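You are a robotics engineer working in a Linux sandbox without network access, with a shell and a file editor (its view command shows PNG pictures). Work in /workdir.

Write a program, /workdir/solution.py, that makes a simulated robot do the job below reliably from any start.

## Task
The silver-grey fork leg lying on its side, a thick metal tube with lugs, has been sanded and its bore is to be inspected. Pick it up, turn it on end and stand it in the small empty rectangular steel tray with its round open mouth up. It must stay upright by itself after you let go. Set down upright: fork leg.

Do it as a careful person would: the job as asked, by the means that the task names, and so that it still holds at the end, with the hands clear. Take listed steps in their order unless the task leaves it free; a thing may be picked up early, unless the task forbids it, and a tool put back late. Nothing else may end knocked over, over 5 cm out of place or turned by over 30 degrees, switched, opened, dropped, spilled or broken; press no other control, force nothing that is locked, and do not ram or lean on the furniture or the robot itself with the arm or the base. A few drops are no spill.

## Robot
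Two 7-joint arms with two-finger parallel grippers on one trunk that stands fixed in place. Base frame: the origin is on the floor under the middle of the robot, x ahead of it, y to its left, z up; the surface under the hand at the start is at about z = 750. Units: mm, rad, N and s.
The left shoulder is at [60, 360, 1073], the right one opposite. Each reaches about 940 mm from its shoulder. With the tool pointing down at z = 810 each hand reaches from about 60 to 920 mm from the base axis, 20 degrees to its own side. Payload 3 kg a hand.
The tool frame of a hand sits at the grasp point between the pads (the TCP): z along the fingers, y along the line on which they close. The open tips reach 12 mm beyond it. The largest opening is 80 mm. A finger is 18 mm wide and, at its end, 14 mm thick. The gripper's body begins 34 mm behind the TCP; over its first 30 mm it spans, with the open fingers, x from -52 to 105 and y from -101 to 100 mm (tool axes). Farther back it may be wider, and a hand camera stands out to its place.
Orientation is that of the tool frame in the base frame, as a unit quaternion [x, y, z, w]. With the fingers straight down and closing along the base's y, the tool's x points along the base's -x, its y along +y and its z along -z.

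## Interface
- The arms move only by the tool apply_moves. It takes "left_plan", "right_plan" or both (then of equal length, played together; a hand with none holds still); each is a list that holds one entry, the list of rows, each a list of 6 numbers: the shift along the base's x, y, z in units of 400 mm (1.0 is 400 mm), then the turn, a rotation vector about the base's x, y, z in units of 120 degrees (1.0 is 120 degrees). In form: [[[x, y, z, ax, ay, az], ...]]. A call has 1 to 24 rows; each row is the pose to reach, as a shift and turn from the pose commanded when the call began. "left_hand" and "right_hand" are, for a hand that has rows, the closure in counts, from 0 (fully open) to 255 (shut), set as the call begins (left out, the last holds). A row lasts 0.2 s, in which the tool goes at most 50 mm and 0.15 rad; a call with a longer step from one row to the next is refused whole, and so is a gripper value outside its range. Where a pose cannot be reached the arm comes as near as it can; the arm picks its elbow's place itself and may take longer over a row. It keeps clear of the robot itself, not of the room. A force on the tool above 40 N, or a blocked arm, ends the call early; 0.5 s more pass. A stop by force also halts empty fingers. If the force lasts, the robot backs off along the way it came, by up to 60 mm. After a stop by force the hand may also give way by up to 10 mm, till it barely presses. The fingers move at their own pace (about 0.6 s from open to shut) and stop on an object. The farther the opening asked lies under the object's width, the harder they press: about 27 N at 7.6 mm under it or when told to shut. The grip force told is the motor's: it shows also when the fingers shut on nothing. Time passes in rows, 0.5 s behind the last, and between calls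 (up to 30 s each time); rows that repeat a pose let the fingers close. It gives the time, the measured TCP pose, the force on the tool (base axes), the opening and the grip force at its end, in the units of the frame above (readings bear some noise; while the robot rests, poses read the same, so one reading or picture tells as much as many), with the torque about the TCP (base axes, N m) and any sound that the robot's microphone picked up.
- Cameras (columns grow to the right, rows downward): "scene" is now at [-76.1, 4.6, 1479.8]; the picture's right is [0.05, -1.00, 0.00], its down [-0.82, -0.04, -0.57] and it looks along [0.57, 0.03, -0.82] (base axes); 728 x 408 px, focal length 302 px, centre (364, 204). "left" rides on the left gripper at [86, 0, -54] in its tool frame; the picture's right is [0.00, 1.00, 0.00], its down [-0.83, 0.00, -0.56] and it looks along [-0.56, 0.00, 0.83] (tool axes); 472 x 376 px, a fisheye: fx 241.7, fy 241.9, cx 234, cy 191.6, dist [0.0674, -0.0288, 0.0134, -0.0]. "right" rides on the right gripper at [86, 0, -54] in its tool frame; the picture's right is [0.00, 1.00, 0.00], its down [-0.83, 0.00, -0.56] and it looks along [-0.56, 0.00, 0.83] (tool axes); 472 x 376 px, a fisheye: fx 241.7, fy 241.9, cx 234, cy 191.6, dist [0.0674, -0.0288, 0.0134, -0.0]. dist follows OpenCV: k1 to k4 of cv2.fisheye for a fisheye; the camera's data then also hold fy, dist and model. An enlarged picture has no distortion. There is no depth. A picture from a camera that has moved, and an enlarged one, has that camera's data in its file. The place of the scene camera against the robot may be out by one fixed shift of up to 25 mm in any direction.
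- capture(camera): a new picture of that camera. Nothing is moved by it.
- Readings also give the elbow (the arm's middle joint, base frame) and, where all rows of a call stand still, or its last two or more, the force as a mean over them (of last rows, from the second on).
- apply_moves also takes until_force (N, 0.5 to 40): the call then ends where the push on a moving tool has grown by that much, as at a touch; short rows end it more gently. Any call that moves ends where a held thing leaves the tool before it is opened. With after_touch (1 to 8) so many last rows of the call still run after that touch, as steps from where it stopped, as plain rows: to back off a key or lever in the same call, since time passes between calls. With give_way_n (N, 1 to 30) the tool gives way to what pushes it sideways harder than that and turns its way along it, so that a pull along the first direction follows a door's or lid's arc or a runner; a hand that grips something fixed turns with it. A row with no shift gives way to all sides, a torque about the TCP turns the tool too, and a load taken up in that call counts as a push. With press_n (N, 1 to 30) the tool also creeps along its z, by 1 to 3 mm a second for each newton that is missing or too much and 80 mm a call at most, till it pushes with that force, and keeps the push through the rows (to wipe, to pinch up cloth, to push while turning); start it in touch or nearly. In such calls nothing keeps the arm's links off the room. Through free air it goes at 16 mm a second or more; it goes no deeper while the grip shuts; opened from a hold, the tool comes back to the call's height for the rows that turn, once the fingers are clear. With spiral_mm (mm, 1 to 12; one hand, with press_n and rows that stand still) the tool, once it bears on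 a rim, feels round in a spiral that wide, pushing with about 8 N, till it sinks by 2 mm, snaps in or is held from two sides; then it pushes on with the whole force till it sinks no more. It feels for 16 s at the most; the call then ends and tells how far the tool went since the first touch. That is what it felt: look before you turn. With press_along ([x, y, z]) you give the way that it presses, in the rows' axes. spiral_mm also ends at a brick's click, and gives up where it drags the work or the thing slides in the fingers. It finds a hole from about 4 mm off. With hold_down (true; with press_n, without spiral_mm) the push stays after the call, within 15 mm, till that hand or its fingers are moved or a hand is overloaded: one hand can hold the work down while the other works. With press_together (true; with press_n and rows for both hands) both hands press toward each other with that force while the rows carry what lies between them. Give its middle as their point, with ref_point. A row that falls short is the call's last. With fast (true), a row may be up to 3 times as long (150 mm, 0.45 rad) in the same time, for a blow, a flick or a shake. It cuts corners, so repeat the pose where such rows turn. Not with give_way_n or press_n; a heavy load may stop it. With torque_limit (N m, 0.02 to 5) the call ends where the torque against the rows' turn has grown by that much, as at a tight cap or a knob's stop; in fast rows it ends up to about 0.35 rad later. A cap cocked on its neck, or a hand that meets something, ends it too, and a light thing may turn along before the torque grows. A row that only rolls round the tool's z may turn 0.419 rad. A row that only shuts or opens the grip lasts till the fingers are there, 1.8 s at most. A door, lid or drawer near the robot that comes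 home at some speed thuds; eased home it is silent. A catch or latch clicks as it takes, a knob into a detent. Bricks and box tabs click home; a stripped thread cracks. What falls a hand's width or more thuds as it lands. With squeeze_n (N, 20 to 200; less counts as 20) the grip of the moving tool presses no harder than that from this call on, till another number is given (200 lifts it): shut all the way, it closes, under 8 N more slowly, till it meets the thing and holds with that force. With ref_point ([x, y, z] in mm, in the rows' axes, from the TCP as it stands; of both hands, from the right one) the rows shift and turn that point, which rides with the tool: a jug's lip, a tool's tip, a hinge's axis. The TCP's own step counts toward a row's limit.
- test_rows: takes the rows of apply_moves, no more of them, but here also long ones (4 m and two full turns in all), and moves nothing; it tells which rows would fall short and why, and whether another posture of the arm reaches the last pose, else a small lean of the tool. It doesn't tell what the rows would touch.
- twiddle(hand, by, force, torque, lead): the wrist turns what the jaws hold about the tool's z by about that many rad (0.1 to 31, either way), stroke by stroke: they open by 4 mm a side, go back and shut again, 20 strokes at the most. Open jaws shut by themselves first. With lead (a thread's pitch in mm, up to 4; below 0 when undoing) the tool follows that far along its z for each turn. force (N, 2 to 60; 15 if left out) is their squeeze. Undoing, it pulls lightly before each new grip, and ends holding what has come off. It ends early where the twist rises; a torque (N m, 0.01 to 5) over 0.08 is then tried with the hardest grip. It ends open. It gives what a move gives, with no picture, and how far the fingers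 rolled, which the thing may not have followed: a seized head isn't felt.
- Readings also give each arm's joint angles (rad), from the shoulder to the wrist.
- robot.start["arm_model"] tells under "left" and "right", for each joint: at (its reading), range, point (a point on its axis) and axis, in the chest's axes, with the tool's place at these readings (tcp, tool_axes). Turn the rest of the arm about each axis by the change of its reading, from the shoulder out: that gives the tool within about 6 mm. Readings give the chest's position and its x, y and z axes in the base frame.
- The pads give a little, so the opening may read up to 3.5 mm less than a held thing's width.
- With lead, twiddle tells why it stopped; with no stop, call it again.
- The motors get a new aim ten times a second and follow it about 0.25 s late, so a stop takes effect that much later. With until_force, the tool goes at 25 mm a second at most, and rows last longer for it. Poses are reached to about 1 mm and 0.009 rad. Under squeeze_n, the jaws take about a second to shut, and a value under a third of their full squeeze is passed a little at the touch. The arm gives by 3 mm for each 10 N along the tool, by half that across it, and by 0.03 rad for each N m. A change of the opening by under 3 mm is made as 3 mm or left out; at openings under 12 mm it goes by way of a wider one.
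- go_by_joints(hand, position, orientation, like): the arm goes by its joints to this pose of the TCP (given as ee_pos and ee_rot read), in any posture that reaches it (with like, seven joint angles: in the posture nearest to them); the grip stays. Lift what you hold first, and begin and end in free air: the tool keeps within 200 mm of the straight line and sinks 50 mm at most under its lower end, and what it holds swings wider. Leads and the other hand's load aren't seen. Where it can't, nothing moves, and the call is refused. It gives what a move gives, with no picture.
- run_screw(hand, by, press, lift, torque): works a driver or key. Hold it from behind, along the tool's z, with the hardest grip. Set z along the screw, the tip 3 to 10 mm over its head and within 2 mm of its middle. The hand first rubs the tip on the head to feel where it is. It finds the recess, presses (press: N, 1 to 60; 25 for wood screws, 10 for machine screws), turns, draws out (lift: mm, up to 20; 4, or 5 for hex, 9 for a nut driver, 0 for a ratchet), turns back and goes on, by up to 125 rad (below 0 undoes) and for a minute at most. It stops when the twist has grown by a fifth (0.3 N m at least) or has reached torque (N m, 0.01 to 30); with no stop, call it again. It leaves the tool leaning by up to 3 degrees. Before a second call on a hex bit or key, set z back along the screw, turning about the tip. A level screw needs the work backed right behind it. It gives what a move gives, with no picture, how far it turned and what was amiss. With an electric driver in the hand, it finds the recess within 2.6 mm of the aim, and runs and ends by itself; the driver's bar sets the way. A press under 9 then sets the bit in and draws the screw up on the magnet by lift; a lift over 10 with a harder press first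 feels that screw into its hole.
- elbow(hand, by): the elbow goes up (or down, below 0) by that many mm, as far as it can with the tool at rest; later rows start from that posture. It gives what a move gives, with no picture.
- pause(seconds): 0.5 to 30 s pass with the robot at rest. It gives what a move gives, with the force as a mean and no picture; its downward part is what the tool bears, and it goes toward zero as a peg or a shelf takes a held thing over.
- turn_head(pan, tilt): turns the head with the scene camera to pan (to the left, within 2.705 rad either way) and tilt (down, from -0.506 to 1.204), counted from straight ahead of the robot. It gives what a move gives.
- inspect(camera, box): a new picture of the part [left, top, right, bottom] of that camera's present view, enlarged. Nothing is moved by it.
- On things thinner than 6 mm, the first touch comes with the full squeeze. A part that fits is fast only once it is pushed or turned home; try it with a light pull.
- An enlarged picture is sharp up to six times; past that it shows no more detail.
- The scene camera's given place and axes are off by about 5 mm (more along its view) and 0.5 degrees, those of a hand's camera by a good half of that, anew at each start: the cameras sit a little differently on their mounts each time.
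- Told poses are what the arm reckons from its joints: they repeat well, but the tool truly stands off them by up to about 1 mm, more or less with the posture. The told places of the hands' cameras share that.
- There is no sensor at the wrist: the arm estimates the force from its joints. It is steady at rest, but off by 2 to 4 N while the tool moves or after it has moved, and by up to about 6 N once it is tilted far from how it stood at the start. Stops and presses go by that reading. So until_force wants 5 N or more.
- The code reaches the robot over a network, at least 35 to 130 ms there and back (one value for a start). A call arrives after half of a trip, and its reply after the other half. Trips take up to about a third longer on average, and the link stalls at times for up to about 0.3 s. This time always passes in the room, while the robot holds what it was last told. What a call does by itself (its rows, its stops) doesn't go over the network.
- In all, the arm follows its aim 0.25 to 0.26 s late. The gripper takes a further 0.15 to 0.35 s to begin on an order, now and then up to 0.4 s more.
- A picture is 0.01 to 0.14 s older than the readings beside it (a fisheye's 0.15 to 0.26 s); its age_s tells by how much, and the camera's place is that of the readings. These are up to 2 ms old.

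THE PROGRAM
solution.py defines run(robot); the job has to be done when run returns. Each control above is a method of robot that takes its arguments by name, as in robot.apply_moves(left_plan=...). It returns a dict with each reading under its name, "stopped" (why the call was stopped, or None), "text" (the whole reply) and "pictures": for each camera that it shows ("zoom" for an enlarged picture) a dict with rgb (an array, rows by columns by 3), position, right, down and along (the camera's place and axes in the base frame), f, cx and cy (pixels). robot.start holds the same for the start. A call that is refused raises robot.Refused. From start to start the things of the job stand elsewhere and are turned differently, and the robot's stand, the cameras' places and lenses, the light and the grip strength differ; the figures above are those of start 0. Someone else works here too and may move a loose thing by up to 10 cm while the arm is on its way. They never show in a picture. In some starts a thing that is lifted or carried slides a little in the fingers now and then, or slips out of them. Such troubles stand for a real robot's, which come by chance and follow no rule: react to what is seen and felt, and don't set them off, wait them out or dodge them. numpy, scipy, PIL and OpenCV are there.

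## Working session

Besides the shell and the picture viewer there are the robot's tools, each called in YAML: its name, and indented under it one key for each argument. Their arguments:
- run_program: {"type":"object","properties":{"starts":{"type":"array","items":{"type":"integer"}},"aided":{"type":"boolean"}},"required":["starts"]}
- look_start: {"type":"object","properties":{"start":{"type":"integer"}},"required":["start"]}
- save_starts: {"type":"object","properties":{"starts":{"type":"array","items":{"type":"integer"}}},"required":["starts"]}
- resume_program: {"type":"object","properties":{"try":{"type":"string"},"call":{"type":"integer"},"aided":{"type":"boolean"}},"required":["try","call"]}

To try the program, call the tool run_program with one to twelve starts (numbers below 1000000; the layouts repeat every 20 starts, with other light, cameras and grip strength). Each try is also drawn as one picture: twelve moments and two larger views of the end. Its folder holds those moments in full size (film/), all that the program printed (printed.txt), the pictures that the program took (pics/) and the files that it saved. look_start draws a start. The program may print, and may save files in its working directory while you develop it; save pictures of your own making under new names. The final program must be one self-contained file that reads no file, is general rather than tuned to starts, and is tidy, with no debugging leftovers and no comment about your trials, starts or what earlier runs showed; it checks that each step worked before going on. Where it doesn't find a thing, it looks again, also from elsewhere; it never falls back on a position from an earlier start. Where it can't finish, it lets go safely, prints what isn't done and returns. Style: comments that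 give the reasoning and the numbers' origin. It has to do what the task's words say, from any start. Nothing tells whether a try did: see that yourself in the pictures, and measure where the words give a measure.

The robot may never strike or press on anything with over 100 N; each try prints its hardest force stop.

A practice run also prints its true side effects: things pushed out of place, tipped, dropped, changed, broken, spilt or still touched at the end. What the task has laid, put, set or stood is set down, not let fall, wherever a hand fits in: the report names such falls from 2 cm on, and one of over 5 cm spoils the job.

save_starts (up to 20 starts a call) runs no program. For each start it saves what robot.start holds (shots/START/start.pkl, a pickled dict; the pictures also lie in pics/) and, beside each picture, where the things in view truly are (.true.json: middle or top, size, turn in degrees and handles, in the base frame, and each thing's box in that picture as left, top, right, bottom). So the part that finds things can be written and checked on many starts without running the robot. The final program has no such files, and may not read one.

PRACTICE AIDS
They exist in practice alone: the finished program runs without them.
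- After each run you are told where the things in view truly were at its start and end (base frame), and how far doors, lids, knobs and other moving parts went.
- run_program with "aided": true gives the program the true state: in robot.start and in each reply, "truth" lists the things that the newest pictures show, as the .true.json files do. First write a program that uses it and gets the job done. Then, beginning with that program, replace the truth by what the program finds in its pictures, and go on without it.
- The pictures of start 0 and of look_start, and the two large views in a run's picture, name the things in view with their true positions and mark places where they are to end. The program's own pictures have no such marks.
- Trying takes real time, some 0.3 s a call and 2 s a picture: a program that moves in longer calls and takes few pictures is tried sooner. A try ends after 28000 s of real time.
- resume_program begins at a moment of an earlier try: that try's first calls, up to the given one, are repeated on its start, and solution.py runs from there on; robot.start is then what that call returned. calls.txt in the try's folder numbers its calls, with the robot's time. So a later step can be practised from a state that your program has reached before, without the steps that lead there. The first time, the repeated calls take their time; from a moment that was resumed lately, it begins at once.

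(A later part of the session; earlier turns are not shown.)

View /workdir/runs/007_start0/film.png

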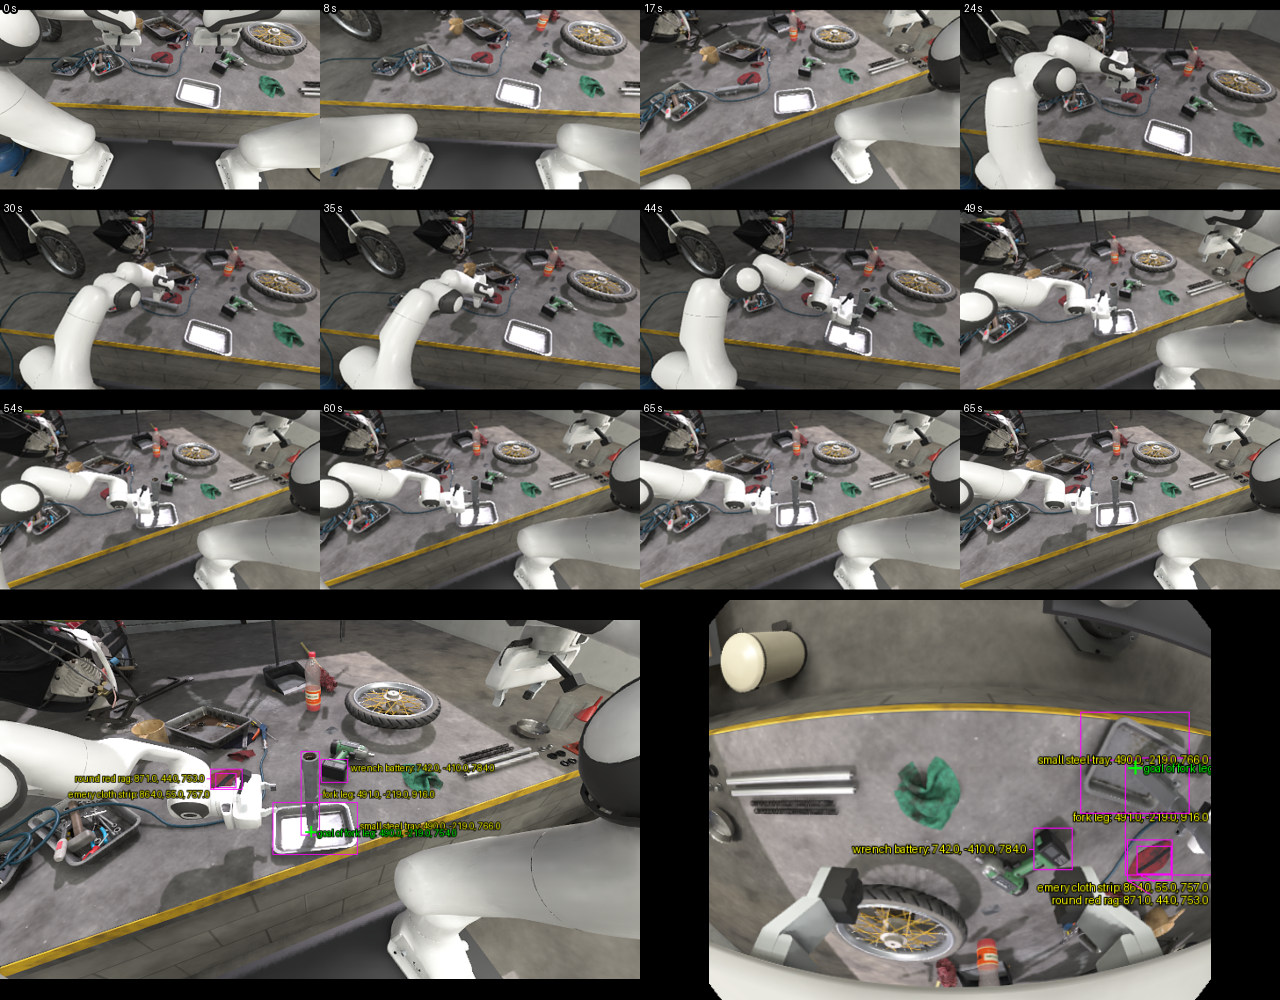

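run_program:
  starts: [1,2,3,4,5,6,7,8]
  aided: true

```text
start 1: the program ran to its end; ended at 65 s after 38 calls; force stops 0; side effects: none; picture: runs/008_start1/film.png
truly, at the start (base frame, mm): fork leg middle [775.0, 96.0, 772.0], turned -103.0 degrees; small steel tray top [500.0, -391.0, 754.0], turned 151.0 degrees; small steel tray middle [500.0, -391.0, 766.0], turned 151.0 degrees; wrench battery middle [742.0, -459.0, 784.0], turned -133.0 degrees; wrench battery release key middle [713.0, -506.0, 783.0], turned to -0.0 degrees (shut 0.0, open 12.0); wrench trigger middle [805.0, -552.0, 783.0], slid to -0.0 (shut 0.0, open 7.0); impact wrench middle [813.0, -550.0, 783.0], turned -133.0 degrees; 14 mm socket middle [722.0, 369.0, 769.0], turned -90.0 degrees; emery cloth strip middle [864.0, 5.0, 757.0], its own corners [[798.0, 48.0, 757.0], [906.0, -58.0, 756.0], [927.0, -41.0, 757.0], [819.0, 66.0, 757.0]], 100% lying open; red screwdriver middle [677.0, 430.0, 770.0], turned -32.0 degrees; wrench anvil middle [784.0, -664.0, 781.0], turned to 0.0 degrees (shut 0.0, open 360.0); round red rag middle [871.0, -6.0, 753.0], its own corners [[777.0, 38.0, 753.0], [829.0, -97.0, 753.0], [961.0, -48.0, 753.0], [915.0, 87.0, 753.0]], 100% lying open
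truly, at the end (base frame, mm): fork leg middle [498.0, -392.0, 916.0], turned -115.0 degrees; small steel tray top [500.0, -391.0, 754.0], turned 151.0 degrees; small steel tray middle [500.0, -391.0, 766.0], turned 151.0 degrees; wrench battery middle [742.0, -459.0, 784.0], turned -133.0 degrees; wrench battery release key middle [713.0, -506.0, 783.0], turned to -0.0 degrees (shut 0.0, open 12.0); wrench trigger middle [805.0, -552.0, 783.0], slid to -0.0 (shut 0.0, open 7.0); wrench direction switch middle [833.0, -547.0, 783.0], slid to 0.0 (shut 0.0, open 3.0); impact wrench middle [813.0, -550.0, 783.0], turned -133.0 degrees
truly, parts that move: wrench battery release key turns from 0 (shut) to 12 (open) degrees: -0 at the start, -0 to -0 on the way, -0 at the end; wrench trigger slides from 0 (shut) to 7 (open) mm: -0 at the start, -0 to -0 on the way, -0 at the end; wrench anvil turns from 0 (shut) to 360 (open) degrees: 0 at the start, 0 to 0 on the way, 0 at the end; blue pliers handle turns from 0 (shut) to 30 (open) degrees: 0 at the start, 0 to 0 on the way, 0 at the end; wrench direction switch slides from 0 (shut) to 3 (open) mm: 0 at the start, 0 to 0 on the way, 0 at the end
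The fork leg stands upright in the tray.

start 2: the program ran to its end; ended at 106 s after 58 calls; force stops 0; side effects: none; picture: runs/008_start2/film.png
truly, at the start (base frame, mm): fork leg middle [775.0, 196.0, 772.0], turned -103.0 degrees; small steel tray top [456.0, -54.0, 754.0], turned 1.0 degrees; small steel tray middle [456.0, -54.0, 766.0], turned 1.0 degrees; wrench battery middle [742.0, -360.0, 784.0], turned -133.0 degrees; wrench battery release key middle [713.0, -406.0, 783.0], turned to -0.0 degrees (shut 0.0, open 12.0); 14 mm socket middle [723.0, 468.0, 769.0], turned -90.0 degrees; red screwdriver middle [677.0, 530.0, 770.0], turned -32.0 degrees; blue pliers middle [773.0, 542.0, 764.0], turned 16.0 degrees; club hammer middle [812.0, 607.0, 789.0], turned -163.0 degrees; blue pliers handle middle [750.0, 557.0, 763.0], turned to 0.0 degrees (shut 0.0, open 30.0); wrench trigger middle [805.0, -452.0, 783.0], slid to -0.0 (shut 0.0, open 7.0); T-handle socket wrench middle [788.0, 527.0, 765.0], turned -149.0 degrees; ratchet handle middle [729.0, 622.0, 804.0], turned -165.0 degrees
truly, at the end (base frame, mm): fork leg middle [458.0, -54.0, 916.0], turned -84.0 degrees; small steel tray top [456.0, -54.0, 754.0], turned 1.0 degrees; small steel tray middle [456.0, -54.0, 766.0], turned 1.0 degrees
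truly, parts that move: wrench battery release key turns from 0 (shut) to 12 (open) degrees: -0 at the start, -0 to -0 on the way, -0 at the end; blue pliers handle turns from 0 (shut) to 30 (open) degrees: 0 at the start, 0 to 0 on the way, 0 at the end; wrench trigger slides from 0 (shut) to 7 (open) mm: -0 at the start, -0 to -0 on the way, -0 at the end
Setback: the left hand did not get there: stopped in row 4 (left hand): the held thing left the tool; the commanded pose is now the measured one
The fork leg stands upright in the tray.

start 3: the program ran to its end; ended at 64 s after 37 calls; force stops 0; side effects: none; picture: runs/008_start3/film.png
truly, at the start (base frame, mm): fork leg middle [775.0, 146.0, 772.0], turned -103.0 degrees; small steel tray top [532.0, -312.0, 754.0], turned -10.0 degrees; small steel tray middle [532.0, -312.0, 766.0], turned -10.0 degrees; wrench battery release key middle [713.0, -456.0, 783.0], turned to -0.0 degrees (shut 0.0, open 12.0); wrench battery middle [742.0, -409.0, 784.0], turned -133.0 degrees; 14 mm socket middle [722.0, 419.0, 769.0], turned -90.0 degrees; red screwdriver middle [677.0, 480.0, 770.0], turned -32.0 degrees; wrench trigger middle [805.0, -502.0, 783.0], slid to -0.0 (shut 0.0, open 7.0); blue pliers middle [773.0, 492.0, 764.0], turned 16.0 degrees; club hammer middle [812.0, 557.0, 789.0], turned -163.0 degrees; emery cloth strip middle [864.0, 55.0, 757.0], its own corners [[798.0, 98.0, 757.0], [906.0, -8.0, 756.0], [927.0, 9.0, 757.0], [819.0, 116.0, 757.0]], 100% lying open; blue pliers handle middle [750.0, 507.0, 763.0], turned to 0.0 degrees (shut 0.0, open 30.0); impact wrench middle [813.0, -500.0, 783.0], turned -133.0 degrees; T-handle socket wrench middle [788.0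, 477.0, 765.0], turned -149.0 degrees; round red rag middle [871.0, 44.0, 753.0], its own corners [[777.0, 88.0, 753.0], [829.0, -47.0, 753.0], [961.0, 2.0, 753.0], [915.0, 137.0, 753.0]], 100% lying open
truly, at the end (base frame, mm): fork leg middle [532.0, -313.0, 916.0], turned -107.0 degrees; small steel tray top [532.0, -312.0, 754.0], turned -10.0 degrees; small steel tray middle [532.0, -312.0, 766.0], turned -10.0 degrees; wrench battery middle [742.0, -409.0, 784.0], turned -133.0 degrees; wrench battery release key middle [713.0, -456.0, 783.0], turned to -0.0 degrees (shut 0.0, open 12.0); wrench trigger middle [805.0, -502.0, 783.0], slid to -0.0 (shut 0.0, open 7.0); wrench direction switch middle [833.0, -497.0, 783.0], slid to 0.0 (shut 0.0, open 3.0); round red rag middle [871.0, 44.0, 753.0], its own corners [[777.0, 88.0, 753.0], [829.0, -47.0, 753.0], [961.0, 2.0, 753.0], [915.0, 137.0, 753.0]], 100% lying open; emery cloth strip middle [864.0, 55.0, 757.0], its own corners [[798.0, 98.0, 757.0], [906.0, -8.0, 756.0], [927.0, 9.0, 757.0], [819.0, 116.0, 757.0]], 100% lying open; impact wrench middle [813.0, -500.0, 783.0], turned -133.0 degrees
truly, parts that move: wrench battery release key turns from 0 (shut) to 12 (open) degrees: -0 at the start, -0 to -0 on the way, -0 at the end; wrench trigger slides from 0 (shut) to 7 (open) mm: -0 at the start, -0 to -0 on the way, -0 at the end; blue pliers handle turns from 0 (shut) to 30 (open) degrees: 0 at the start, 0 to 0 on the way, 0 at the end; wrench anvil turns from 0 (shut) to 360 (open) degrees: 0 at the start, 0 to 0 on the way, 0 at the end; wrench direction switch slides from 0 (shut) to 3 (open) mm: 0 at the start, 0 to 0 on the way, 0 at the end
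The fork leg stands upright in the tray.

start 4: the program ran to its end; ended at 69 s after 38 calls; force stops 0; side effects: none; picture: runs/008_start4/film.png
truly, at the start (base frame, mm): fork leg middle [775.0, 146.0, 772.0], turned -103.0 degrees; small steel tray top [518.0, -348.0, 754.0], turned -24.0 degrees; small steel tray middle [518.0, -348.0, 766.0], turned -24.0 degrees; wrench battery middle [742.0, -409.0, 784.0], turned -133.0 degrees; wrench battery release key middle [713.0, -456.0, 783.0], turned to -0.0 degrees (shut 0.0, open 12.0); wrench trigger middle [805.0, -502.0, 783.0], slid to -0.0 (shut 0.0, open 7.0); impact wrench middle [813.0, -500.0, 783.0], turned -133.0 degrees; wrench anvil middle [784.0, -614.0, 781.0], turned to 0.0 degrees (shut 0.0, open 360.0); emery cloth strip middle [864.0, 55.0, 757.0], its own corners [[798.0, 98.0, 757.0], [906.0, -8.0, 756.0], [927.0, 9.0, 757.0], [819.0, 116.0, 757.0]], 100% lying open; 14 mm socket middle [722.0, 419.0, 769.0], turned -90.0 degrees
truly, at the end (base frame, mm): fork leg middle [518.0, -347.0, 916.0], turned -109.0 degrees; small steel tray top [518.0, -348.0, 754.0], turned -24.0 degrees; small steel tray middle [518.0, -348.0, 766.0], turned -24.0 degrees; wrench battery middle [742.0, -409.0, 784.0], turned -133.0 degrees; wrench battery release key middle [713.0, -456.0, 783.0], turned to -0.0 degrees (shut 0.0, open 12.0); wrench trigger middle [805.0, -502.0, 783.0], slid to -0.0 (shut 0.0, open 7.0); wrench direction switch middle [833.0, -497.0, 783.0], slid to 0.0 (shut 0.0, open 3.0); impact wrench middle [813.0, -500.0, 783.0], turned -133.0 degrees
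truly, parts that move: wrench battery release key turns from 0 (shut) to 12 (open) degrees: -0 at the start, -0 to -0 on the way, -0 at the end; wrench trigger slides from 0 (shut) to 7 (open) mm: -0 at the start, -0 to -0 on the way, -0 at the end; wrench anvil turns from 0 (shut) to 360 (open) degrees: 0 at the start, 0 to 0 on the way, 0 at the end; blue pliers handle turns from 0 (shut) to 30 (open) degrees: 0 at the start, 0 to 0 on the way, 0 at the end; wrench direction switch slides from 0 (shut) to 3 (open) mm: 0 at the start, 0 to 0 on the way, 0 at the end
The fork leg stands upright in the tray.

start 5: the program ran to its end; ended at 64 s after 37 calls; force stops 0; side effects: none; picture: runs/008_start5/film.png
truly, at the start (base frame, mm): fork leg middle [825.0, 146.0, 772.0], turned -103.0 degrees; small steel tray top [567.0, -273.0, 754.0], turned 80.0 degrees; small steel tray middle [567.0, -273.0, 766.0], turned 80.0 degrees; wrench battery middle [792.0, -410.0, 784.0], turned -133.0 degrees; wrench battery release key middle [763.0, -456.0, 783.0], turned to -0.0 degrees (shut 0.0, open 12.0); 14 mm socket middle [773.0, 418.0, 769.0], turned -90.0 degrees; wrench trigger middle [855.0, -502.0, 783.0], slid to -0.0 (shut 0.0, open 7.0); red screwdriver middle [727.0, 480.0, 770.0], turned -32.0 degrees; impact wrench middle [863.0, -500.0, 783.0], turned -133.0 degrees; club hammer middle [862.0, 557.0, 789.0], turned -163.0 degrees; blue pliers middle [823.0, 492.0, 764.0], turned 16.0 degrees
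truly, at the end (base frame, mm): fork leg middle [566.0, -271.0, 916.0], turned -101.0 degrees; small steel tray top [567.0, -273.0, 754.0], turned 80.0 degrees; small steel tray middle [567.0, -273.0, 766.0], turned 80.0 degrees; wrench battery middle [792.0, -410.0, 784.0], turned -133.0 degrees; wrench battery release key middle [763.0, -456.0, 783.0], turned to -0.0 degrees (shut 0.0, open 12.0); emery cloth strip middle [914.0, 55.0, 757.0], its own corners [[848.0, 98.0, 757.0], [956.0, -9.0, 756.0], [977.0, 9.0, 757.0], [869.0, 116.0, 757.0]], 100% lying open; round red rag middle [921.0, 44.0, 753.0], its own corners [[827.0, 88.0, 753.0], [879.0, -47.0, 753.0], [1011.0, 2.0, 753.0], [965.0, 137.0, 753.0]], 100% lying open
truly, parts that move: wrench battery release key turns from 0 (shut) to 12 (open) degrees: -0 at the start, -0 to -0 on the way, -0 at the end; wrench trigger slides from 0 (shut) to 7 (open) mm: -0 at the start, -0 to -0 on the way, -0 at the end; blue pliers handle turns from 0 (shut) to 30 (open) degrees: 0 at the start, 0 to 0 on the way, 0 at the end; wrench direction switch slides from 0 (shut) to 3 (open) mm: 0 at the start, 0 to 0 on the way, 0 at the end
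The fork leg stands upright in the tray.

start 6: the program ran to its end; ended at 65 s after 37 calls; force stops 0; side effects: none; picture: runs/008_start6/film.png
truly, at the start (base frame, mm): fork leg middle [725.0, 96.0, 772.0], turned -103.0 degrees; small steel tray top [451.0, -53.0, 754.0], turned 28.0 degrees; 14 mm socket middle [672.0, 368.0, 769.0], turned -90.0 degrees; red screwdriver middle [627.0, 430.0, 770.0], turned -32.0 degrees; club hammer middle [762.0, 507.0, 789.0], turned -163.0 degrees; blue pliers middle [723.0, 442.0, 764.0], turned 16.0 degrees; ratchet handle middle [679.0, 522.0, 804.0], turned -165.0 degrees; blue pliers handle middle [700.0, 457.0, 763.0], turned to 0.0 degrees (shut 0.0, open 30.0); T-handle socket wrench middle [738.0, 427.0, 765.0], turned -149.0 degrees; tool tray middle [744.0, 473.0, 775.0], turned -143.0 degrees; small steel tray middle [451.0, -53.0, 766.0], turned 28.0 degrees; 17 mm spanner middle [703.0, 527.0, 756.0], turned -145.0 degrees; yellow pliers middle [754.0, 521.0, 762.0], turned 20.0 degrees; 14 mm spanner middle [747.0, 497.0, 756.0], turned -144.0 degrees; 12 mm spanner middle [769.0, 469.0, 756.0], turned -142.0 degrees; 10 mm spanner middle [787.0, 443.0, 756.0], turned -143.0 degrees
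truly, at the end (base frame, mm): fork leg middle [454.0, -52.0, 916.0], turned -90.0 degrees; small steel tray top [451.0, -53.0, 754.0], turned 28.0 degrees; small steel tray middle [451.0, -53.0, 766.0], turned 28.0 degrees; emery cloth strip middle [814.0, 5.0, 757.0], its own corners [[748.0, 48.0, 757.0], [856.0, -59.0, 756.0], [877.0, -41.0, 757.0], [769.0, 66.0, 757.0]], 100% lying open; round red rag middle [821.0, -6.0, 753.0], its own corners [[727.0, 38.0, 753.0], [779.0, -97.0, 753.0], [911.0, -48.0, 753.0], [865.0, 87.0, 753.0]], 100% lying open
truly, parts that move: blue pliers handle turns from 0 (shut) to 30 (open) degrees: 0 at the start, 0 to 0 on the way, 0 at the end
The fork leg stands upright in the tray.

start 7: the program ran to its end; ended at 63 s after 37 calls; force stops 0; side effects: none; picture: runs/008_start7/film.png
truly, at the start (base frame, mm): fork leg middle [725.0, 96.0, 772.0], turned -103.0 degrees; small steel tray top [433.0, -349.0, 754.0], turned 12.0 degrees; small steel tray middle [433.0, -349.0, 766.0], turned 12.0 degrees; wrench battery middle [692.0, -459.0, 784.0], turned -133.0 degrees; 14 mm socket middle [672.0, 369.0, 769.0], turned -90.0 degrees; emery cloth strip middle [814.0, 5.0, 757.0], its own corners [[748.0, 48.0, 757.0], [856.0, -58.0, 756.0], [877.0, -41.0, 757.0], [769.0, 66.0, 757.0]], 100% lying open; round red rag middle [821.0, -6.0, 753.0], its own corners [[727.0, 38.0, 753.0], [779.0, -97.0, 753.0], [911.0, -48.0, 753.0], [865.0, 87.0, 753.0]], 100% lying open; red screwdriver middle [627.0, 430.0, 770.0], turned -32.0 degrees; blue pliers middle [723.0, 442.0, 764.0], turned 16.0 degrees; wrench trigger middle [755.0, -552.0, 783.0], slid to -0.0 (shut 0.0, open 7.0)
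truly, at the end (base frame, mm): fork leg middle [430.0, -350.0, 916.0], turned -112.0 degrees; small steel tray top [433.0, -349.0, 754.0], turned 12.0 degrees; small steel tray middle [433.0, -349.0, 766.0], turned 12.0 degrees; wrench battery middle [692.0, -459.0, 784.0], turned -133.0 degrees; wrench battery release key middle [663.0, -506.0, 783.0], turned to -0.0 degrees (shut 0.0, open 12.0)
truly, parts that move: wrench trigger slides from 0 (shut) to 7 (open) mm: -0 at the start, -0 to -0 on the way, -0 at the end; blue pliers handle turns from 0 (shut) to 30 (open) degrees: 0 at the start, 0 to 0 on the way, 0 at the end; wrench battery release key turns from 0 (shut) to 12 (open) degrees: -0 at the start, -0 to -0 on the way, -0 at the end; wrench direction switch slides from 0 (shut) to 3 (open) mm: 0 at the start, 0 to 0 on the way, 0 at the end
The fork leg stands upright in the tray.

start 8: the program ran to its end; ended at 64 s after 37 calls; force stops 0; side effects: none; picture: runs/008_start8/film.png
truly, at the start (base frame, mm): fork leg middle [825.0, 146.0, 772.0], turned -103.0 degrees; small steel tray top [548.0, -158.0, 754.0], turned 74.0 degrees; small steel tray middle [548.0, -158.0, 766.0], turned 74.0 degrees; 14 mm socket middle [772.0, 419.0, 769.0], turned -90.0 degrees; red screwdriver middle [727.0, 480.0, 770.0], turned -32.0 degrees; wrench battery middle [792.0, -409.0, 784.0], turned -133.0 degrees; wrench battery release key middle [763.0, -456.0, 783.0], turned to -0.0 degrees (shut 0.0, open 12.0); club hammer middle [862.0, 557.0, 789.0], turned -163.0 degrees; blue pliers middle [823.0, 492.0, 764.0], turned 16.0 degrees; blue pliers handle middle [800.0, 507.0, 763.0], turned to 0.0 degrees (shut 0.0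, open 30.0); ratchet handle middle [779.0, 572.0, 804.0], turned -165.0 degrees; T-handle socket wrench middle [838.0, 477.0, 765.0], turned -149.0 degrees; tool tray middle [844.0, 523.0, 775.0], turned -143.0 degrees; wrench trigger middle [855.0, -502.0, 783.0], slid to -0.0 (shut 0.0, open 7.0); 10 mm spanner middle [887.0, 493.0, 756.0], turned -143.0 degrees; 17 mm spanner middle [803.0, 578.0, 756.0], turned -145.0 degrees
truly, at the end (base frame, mm): fork leg middle [547.0, -158.0, 916.0], turned -94.0 degrees; small steel tray top [548.0, -158.0, 754.0], turned 74.0 degrees; small steel tray middle [548.0, -158.0, 766.0], turned 74.0 degrees; emery cloth strip middle [914.0, 55.0, 757.0], its own corners [[848.0, 98.0, 757.0], [956.0, -8.0, 756.0], [977.0, 9.0, 757.0], [869.0, 116.0, 757.0]], 100% lying open; round red rag middle [921.0, 44.0, 753.0], its own corners [[827.0, 88.0, 753.0], [879.0, -47.0, 753.0], [1011.0, 2.0, 753.0], [965.0, 137.0, 753.0]], 100% lying open
truly, parts that move: wrench battery release key turns from 0 (shut) to 12 (open) degrees: -0 at the start, -0 to -0 on the way, -0 at the end; blue pliers handle turns from 0 (shut) to 30 (open) degrees: 0 at the start, 0 to 0 on the way, 0 at the end; wrench trigger slides from 0 (shut) to 7 (open) mm: -0 at the start, -0 to -0 on the way, -0 at the end
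The fork leg stands upright in the tray.
```

```bash
cd /workdir && cat runs/008_start2/log.txt | cut -c1-290; ls runs/008_start2 runs/008_start2/pics
```

```text
1 left 12  t 3.7 [330.9, 680.0, 1230.1] Fz 1.1 gap 80.1 0.0 q [-0.3, -0.5, -0.5, 2.1, -0.2, 1.5, -0.7] ez 1385.0  LEG [775.0, 196.0, 772.0] -103.0 tilt 89 TRAY [456.0, -54.0, 766.0]
2 right 16  t 8.2 [330.6, -679.9, 1229.6] Fz -0.3 gap 80.1 0.1 q [-0.1, -0.6, -0.6, 2.1, -0.3, 1.5, -0.6] ez 1378.0  LEG [775.0, 196.0, 772.0] -103.0 tilt 89
4 inspect scene LEG [775.0, 196.0, 772.0] -103.0 tilt 89
6 inspect scene LEG [775.0, 196.0, 772.0] -103.0 tilt 89
   best [0.86] [451.2 -50.6 750. ] hd 91.1 lean 90.1 others [0.69]
8 inspect scene LEG [775.0, 196.0, 772.0] -103.0 tilt 89
   best [0.81] [771.5 173.3 772.1] hd -102.8 lean 88.9 others [0.75 0.65]
9 test_rows every row is in reach
10 test_rows every row is in reach
11 left 15 {'left_hand': 45} t 24.4 [686.9, 175.2, 967.7] Fz 0.6 gap 66.1 0.0 q [0.2, 0.4, 0.1, 1.8, -0.1, 1.0, 0.3] ez 1327.9  LEG [775.0, 196.0, 772.0] -103.0 tilt 89 TRAY [456.0, -54.0, 766.0]
12 capture left LEG [775.0, 196.0, 772.0] -103.0 tilt 89 TRAY [456.0, -54.0, 766.0]
   best [0.77] [774.4 180.9 771.5] hd -102.8 lean 89.3 others [0.64 0.5 ]
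13 left 14  t 29.9 [775.0, 182.2, 832.0] Fz 0.8 gap 66.1 0.1 q [0.3, 0.9, -0.1, 1.4, 0.1, 0.9, 1.5] ez 1210.1  LEG [775.0, 196.0, 772.0] -103.0 tilt 89 TRAY [456.0, -54.0, 766.0]
14 capture left LEG [775.0, 196.0, 772.0] -103.0 tilt 89 TRAY [456.0, -54.0, 766.0]
   match check_unmoved [0.69] [770.8 182.2 771.8] mid [774.5 198.3 771.5] hd -102.8 lean 89.2 {}
   match pick [0.77 0.69] [771.6 179.5 771.7] mid [775.3 195.5 771.5] hd -102.8 lean 89.2 {'left': [-1.3, -2.1, -1.5, -0.0, 0.0, 0.0]}
15 left 3  t 31.3 [771.7, 180.0, 811.6] Fz -0.1 gap 66.1 0.0 q [0.3, 0.9, -0.1, 1.4, 0.1, 0.9, 1.5] ez 1202.0  LEG [775.0, 196.0, 772.0] -103.0 tilt 89 TRAY [456.0, -54.0, 766.0]
16 left 5 {'until_force': 10} t 33.4 [771.3, 179.6, 772.4] Fz 0.6 gap 66.1 0.0 q [0.3, 1.0, -0.1, 1.3, 0.1, 0.8, 1.5] ez 1179.1  LEG [775.0, 196.0, 772.0] -103.0 tilt 89 TRAY [456.0, -54.0, 766.0]
17 capture left LEG [775.0, 196.0, 772.0] -103.0 tilt 89 TRAY [456.0, -54.0, 766.0]
   match check_unmoved [0.69] [772.1 179.4 771.7] mid [775.8 195.4 771.4] hd -102.8 lean 89.0 {'left': [-1.3, -2.1, -1.5, -0.0, 0.0, 0.0]}
18 left 5 {'left_hand': 255} t 35.7 [771.2, 179.7, 772.4] Fz 0.3 gap 38.9 42.8 q [0.3, 1.0, -0.1, 1.3, 0.1, 0.8, 1.5] ez 1179.1  LEG [775.0, 196.0, 772.0] -103.0 tilt 89 TRAY [456.0, -54.0, 766.0]
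19 left 10  t 38.2 [771.1, 180.1, 871.2] Fz -6.4 gap 38.9 43.3 q [0.3, 0.8, -0.1, 1.4, 0.1, 1.0, 1.5] ez 1232.9  LEG [775.0, 197.0, 871.0] -95.0 tilt 89 TRAY [456.0, -54.0, 766.0]
20 left 24  t 39.6 [720.0, 142.7, 911.4] Fz 0.1 gap 0.0 33.4 q [0.3, 0.6, -0.0, 1.6, 0.3, 0.9, 1.5] ez 1285.1 stopped in row 4 (left hand): the held thing left the tool; the commanded p LEG [742.0, 161.0, 772.0] -100.0 tilt 89 TRAY [456.0, -54.0, 766.0]
PRINT Setback: the left hand did not get there: stopped in row 4 (left hand): the held thing left the tool; the commanded pose is now the measured one
21 pause  LEG [742.0, 161.0, 772.0] -100.0 tilt 89 TRAY [456.0, -54.0, 766.0]
22 left 5 {'left_hand': 0} t 44.5 [720.0, 142.7, 911.6] Fz 0.7 gap 80.1 0.0 q [0.3, 0.6, -0.0, 1.6, 0.3, 0.9, 1.5] ez 1285.1  LEG [742.0, 161.0, 772.0] -100.0 tilt 89 TRAY [456.0, -54.0, 766.0]
23 left 19  t 49.6 [331.2, 679.8, 1230.5] Fz -0.6 gap 80.1 0.0 q [-0.1, -0.6, -0.6, 2.1, -0.3, 1.5, -0.6] ez 1377.0  LEG [742.0, 161.0, 772.0] -100.0 tilt 89
25 inspect scene LEG [742.0, 161.0, 772.0] -100.0 tilt 89
27 inspect scene LEG [742.0, 161.0, 772.0] -100.0 tilt 89
   best [0.86] [452.2 -49.8 750.1] hd 91.0 lean 90.2 others [0.69]
29 inspect scene LEG [742.0, 161.0, 772.0] -100.0 tilt 89
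   best [0.82] [739.5 138.7 772.1] hd -100.2 lean 88.9 others [0.64 0.45]
30 test_rows every row is in reach
31 test_rows every row is in reach
32 left 16 {'left_hand': 45} t 65.1 [655.4, 139.0, 967.7] Fz 1.0 gap 66.1 0.0 q [0.3, 0.4, 0.0, 1.8, -0.0, 0.9, 0.4] ez 1339.0  LEG [742.0, 161.0, 772.0] -100.0 tilt 89 TRAY [456.0, -54.0, 766.0]
33 capture left LEG [742.0, 161.0, 772.0] -100.0 tilt 89 TRAY [456.0, -54.0, 766.0]
   best [0.77] [739.4 144.  771.3] hd -100.3 lean 89.3 others [0.63 0.51]
34 left 14  t 69.7 [739.9, 145.5, 831.7] Fz -0.4 gap 66.1 0.1 q [0.5, 0.8, -0.2, 1.5, 0.2, 0.9, 1.6] ez 1231.1  LEG [742.0, 161.0, 772.0] -100.0 tilt 89 TRAY [456.0, -54.0, 766.0]
35 capture left LEG [742.0, 161.0, 772.0] -100.0 tilt 89 TRAY [456.0, -54.0, 766.0]
   match check_unmoved [0.67] [739.2 144.9 769.7] mid [742.2 161.2 769.5] hd -100.3 lean 89.2 {'left': [-1.3, -2.1, -1.5, -0.0, 0.0, 0.0]}
   match pick [0.77 0.67] [739.1 143.7 770.9] mid [742.  159.9 770.7] hd -100.3 lean 89.1 {'left': [-1.1, -2.4, -3.0, -0.1, 0.2, 0.1]}
36 left 3  t 71.1 [739.9, 144.3, 811.6] Fz 1.8 gap 66.1 0.1 q [0.5, 0.9, -0.2, 1.5, 0.2, 0.8, 1.6] ez 1220.1  LEG [742.0, 161.0, 772.0] -100.0 tilt 89 TRAY [456.0, -54.0, 766.0]
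37 left 5 {'until_force': 10} t 73.2 [739.3, 144.0, 771.2] Fz 0.9 gap 66.1 0.0 q [0.5, 0.9, -0.2, 1.5, 0.2, 0.8, 1.6] ez 1197.1  LEG [742.0, 161.0, 772.0] -100.0 tilt 89 TRAY [456.0, -54.0, 766.0]
38 capture left LEG [742.0, 161.0, 772.0] -100.0 tilt 89 TRAY [456.0, -54.0, 766.0]
   match check_unmoved [0.71] [739.5 142.9 772.2] mid [742.5 159.2 771.9] hd -100.2 lean 89.0 {'left': [-1.1, -2.4, -3.0, -0.1, 0.2, 0.1]}
39 left 5 {'left_hand': 255} t 75.5 [739.0, 144.0, 771.2] Fz 1.2 gap 38.9 42.8 q [0.5, 0.9, -0.2, 1.5, 0.2, 0.8, 1.6] ez 1198.1  LEG [742.0, 161.0, 772.0] -105.0 tilt 89 TRAY [456.0, -54.0, 766.0]
40 left 10  t 78.1 [739.2, 143.4, 871.0] Fz -5.9 gap 38.9 43.2 q [0.5, 0.7, -0.2, 1.5, 0.2, 0.9, 1.6] ez 1250.0  LEG [742.0, 161.0, 872.0] -111.0 tilt 89 TRAY [456.0, -54.0, 766.0]
41 left 24  t 83.6 [452.5, -49.1, 998.3] Fz -5.7 gap 38.9 42.9 q [0.3, 0.2, 0.3, 2.5, 2.1, 1.2, 0.4] ez 1370.9  LEG [453.0, -48.0, 981.0] -84.0 tilt 0 TRAY [456.0, -54.0, 766.0]
42 capture left LEG [453.0, -48.0, 981.0] -84.0 tilt 0 TRAY [456.0, -54.0, 766.0]
   best [0.64] [453.2 -48.  999.1] hd 78.5 lean 0.1 others [0.49 0.49]
44 inspect scene LEG [453.0, -48.0, 981.0] -84.0 tilt 0 TRAY [456.0, -54.0, 766.0]
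   match measure_held [0.67 0.63] [453.2 -48.2 999. ] mid [453.2 -48.3 982.5] hd 95.5 lean 0.4 {'scene': [-5.0, 3.0, 22.8, 0.1, 0.1, -0.1], 'left': [-1.0, -2.2, -2.9, -0.2, 0.2, 0.1]}
   best [0.79] [458.1 -54.8 749.2] hd 91.3 lean 90.0 others [0.52]
45 left 7  t 88.5 [457.8, -55.6, 946.9] Fz -6.9 gap 38.9 43.1 q [0.3, 0.3, 0.3, 2.4, 2.1, 1.2, 0.3] ez 1347.2  LEG [458.0, -55.0, 929.0] -84.0 tilt 0 TRAY [456.0, -54.0, 766.0]
46 capture left LEG [458.0, -54.0, 929.0] -84.0 tilt 0 TRAY [456.0, -54.0, 766.0]
   best [0.67] [458.8 -53.8 947.6] hd -86.8 lean 0.7 others [0.51 0.48]
48 inspect scene LEG [458.0, -54.0, 929.0] -84.0 tilt 0 TRAY [456.0, -54.0, 766.0]
   match measure_held [0.64 0.63] [458.8 -54.1 947.9] mid [458.8 -54.  931.4] hd -97.5 lean 0.2 {'scene': [-6.8, 3.5, 25.4, 0.1, 0.1, -0.3], 'left': [-1.1, -2.3, -3.1, -0.1, 0.2, 0.2]}
   best [0.8] [456.3 -53.6 750.1] hd 91.5 lean 90.0 others [0.62]
49 left 12 {'until_force': 6} t 93.5 [458.1, -55.5, 933.3] Fz -6.7 gap 38.9 43.0 q [0.3, 0.4, 0.3, 2.4, 2.1, 1.3, 0.3] ez 1340.0 stopped in row 8 (left hand): the force on the tool changed by as much as w LEG [458.0, -54.0, 916.0] -84.0 tilt 0 TRAY [456.0, -54.0, 766.0]
50 capture left LEG [458.0, -54.0, 916.0] -84.0 tilt 0 TRAY [456.0, -54.0, 766.0]
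   best [0.66] [459.2 -54.1 934.2] hd -84.2 lean 0.5 others [0.4  0.39]
52 inspect scene LEG [458.0, -54.0, 916.0] -84.0 tilt 0 TRAY [456.0, -54.0, 766.0]
   match measure_held [0.61 0.65] [459.2 -54.2 934.3] mid [459.2 -54.2 917.8] hd -86.0 lean 0.2 {'scene': [-6.2, 3.5, 25.3, 0.1, 0.1, -0.4], 'left': [-1.1, -2.4, -3.1, -0.1, 0.2, 0.2]}
   best [0.83] [456.5 -53.5 749.8] hd 91.4 lean 90.0 others [0.65]
53 left 5 {'left_hand': 0} t 98.2 [457.9, -55.5, 933.6] Fz -0.9 gap 80.1 0.0 q [0.3, 0.4, 0.3, 2.4, 2.1, 1.3, 0.3] ez 1340.0  LEG [458.0, -54.0, 916.0] -84.0 tilt 0 TRAY [456.0, -54.0, 766.0]
54 left 5  t 99.7 [453.3, -15.4, 933.4] Fz -1.2 gap 80.1 0.0 q [0.2, 0.3, 0.3, 2.5, 2.1, 1.3, 0.3] ez 1348.1  LEG [458.0, -54.0, 916.0] -84.0 tilt 0 TRAY [456.0, -54.0, 766.0]
55 left 4  t 101.8 [444.9, 63.7, 933.0] Fz -1.0 gap 80.1 0.0 q [0.1, 0.2, 0.2, 2.6, 1.9, 1.4, 0.3] ez 1360.0  LEG [458.0, -54.0, 916.0] -84.0 tilt 0 TRAY [456.0, -54.0, 766.0]
56 pause  LEG [458.0, -54.0, 916.0] -84.0 tilt 0 TRAY [456.0, -54.0, 766.0]
58 inspect scene LEG [458.0, -54.0, 916.0] -84.0 tilt 0 TRAY [456.0, -54.0, 766.0]
   match check_standing [0.61] [458.8 -54.2 934.6] mid [458.8 -54.1 918.1] hd -88.2 lean 0.1 {'scene': [-6.2, 3.5, 25.3, 0.1, 0.1, -0.4]}
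PRINT The fork leg stands upright in the tray.
cpu 23.338923491
runs/008_start2:
calls.txt
film
film.png
log.txt
pics
printed.txt
rec.pkl
solution.py

runs/008_start2/pics:
000_left.json
000_left.png
000_right.json
000_right.png
000_scene.json
000_scene.png
005_zoom.json
005_zoom.png
008_zoom.json
008_zoom.png
010_zoom.json
010_zoom.png
015_left.json
015_left.png
018_left.json
018_left.png
021_left.json
021_left.png
032_zoom.json
032_zoom.png
035_zoom.json
035_zoom.png
037_zoom.json
037_zoom.png
042_left.json
042_left.png
044_left.json
044_left.png
048_left.json
048_left.png
054_left.json
054_left.png
056_zoom.json
056_zoom.png
058_left.json
058_left.png
061_zoom.json
061_zoom.png
063_left.json
063_left.png
065_zoom.json
065_zoom.png
073_zoom.json
073_zoom.png
```

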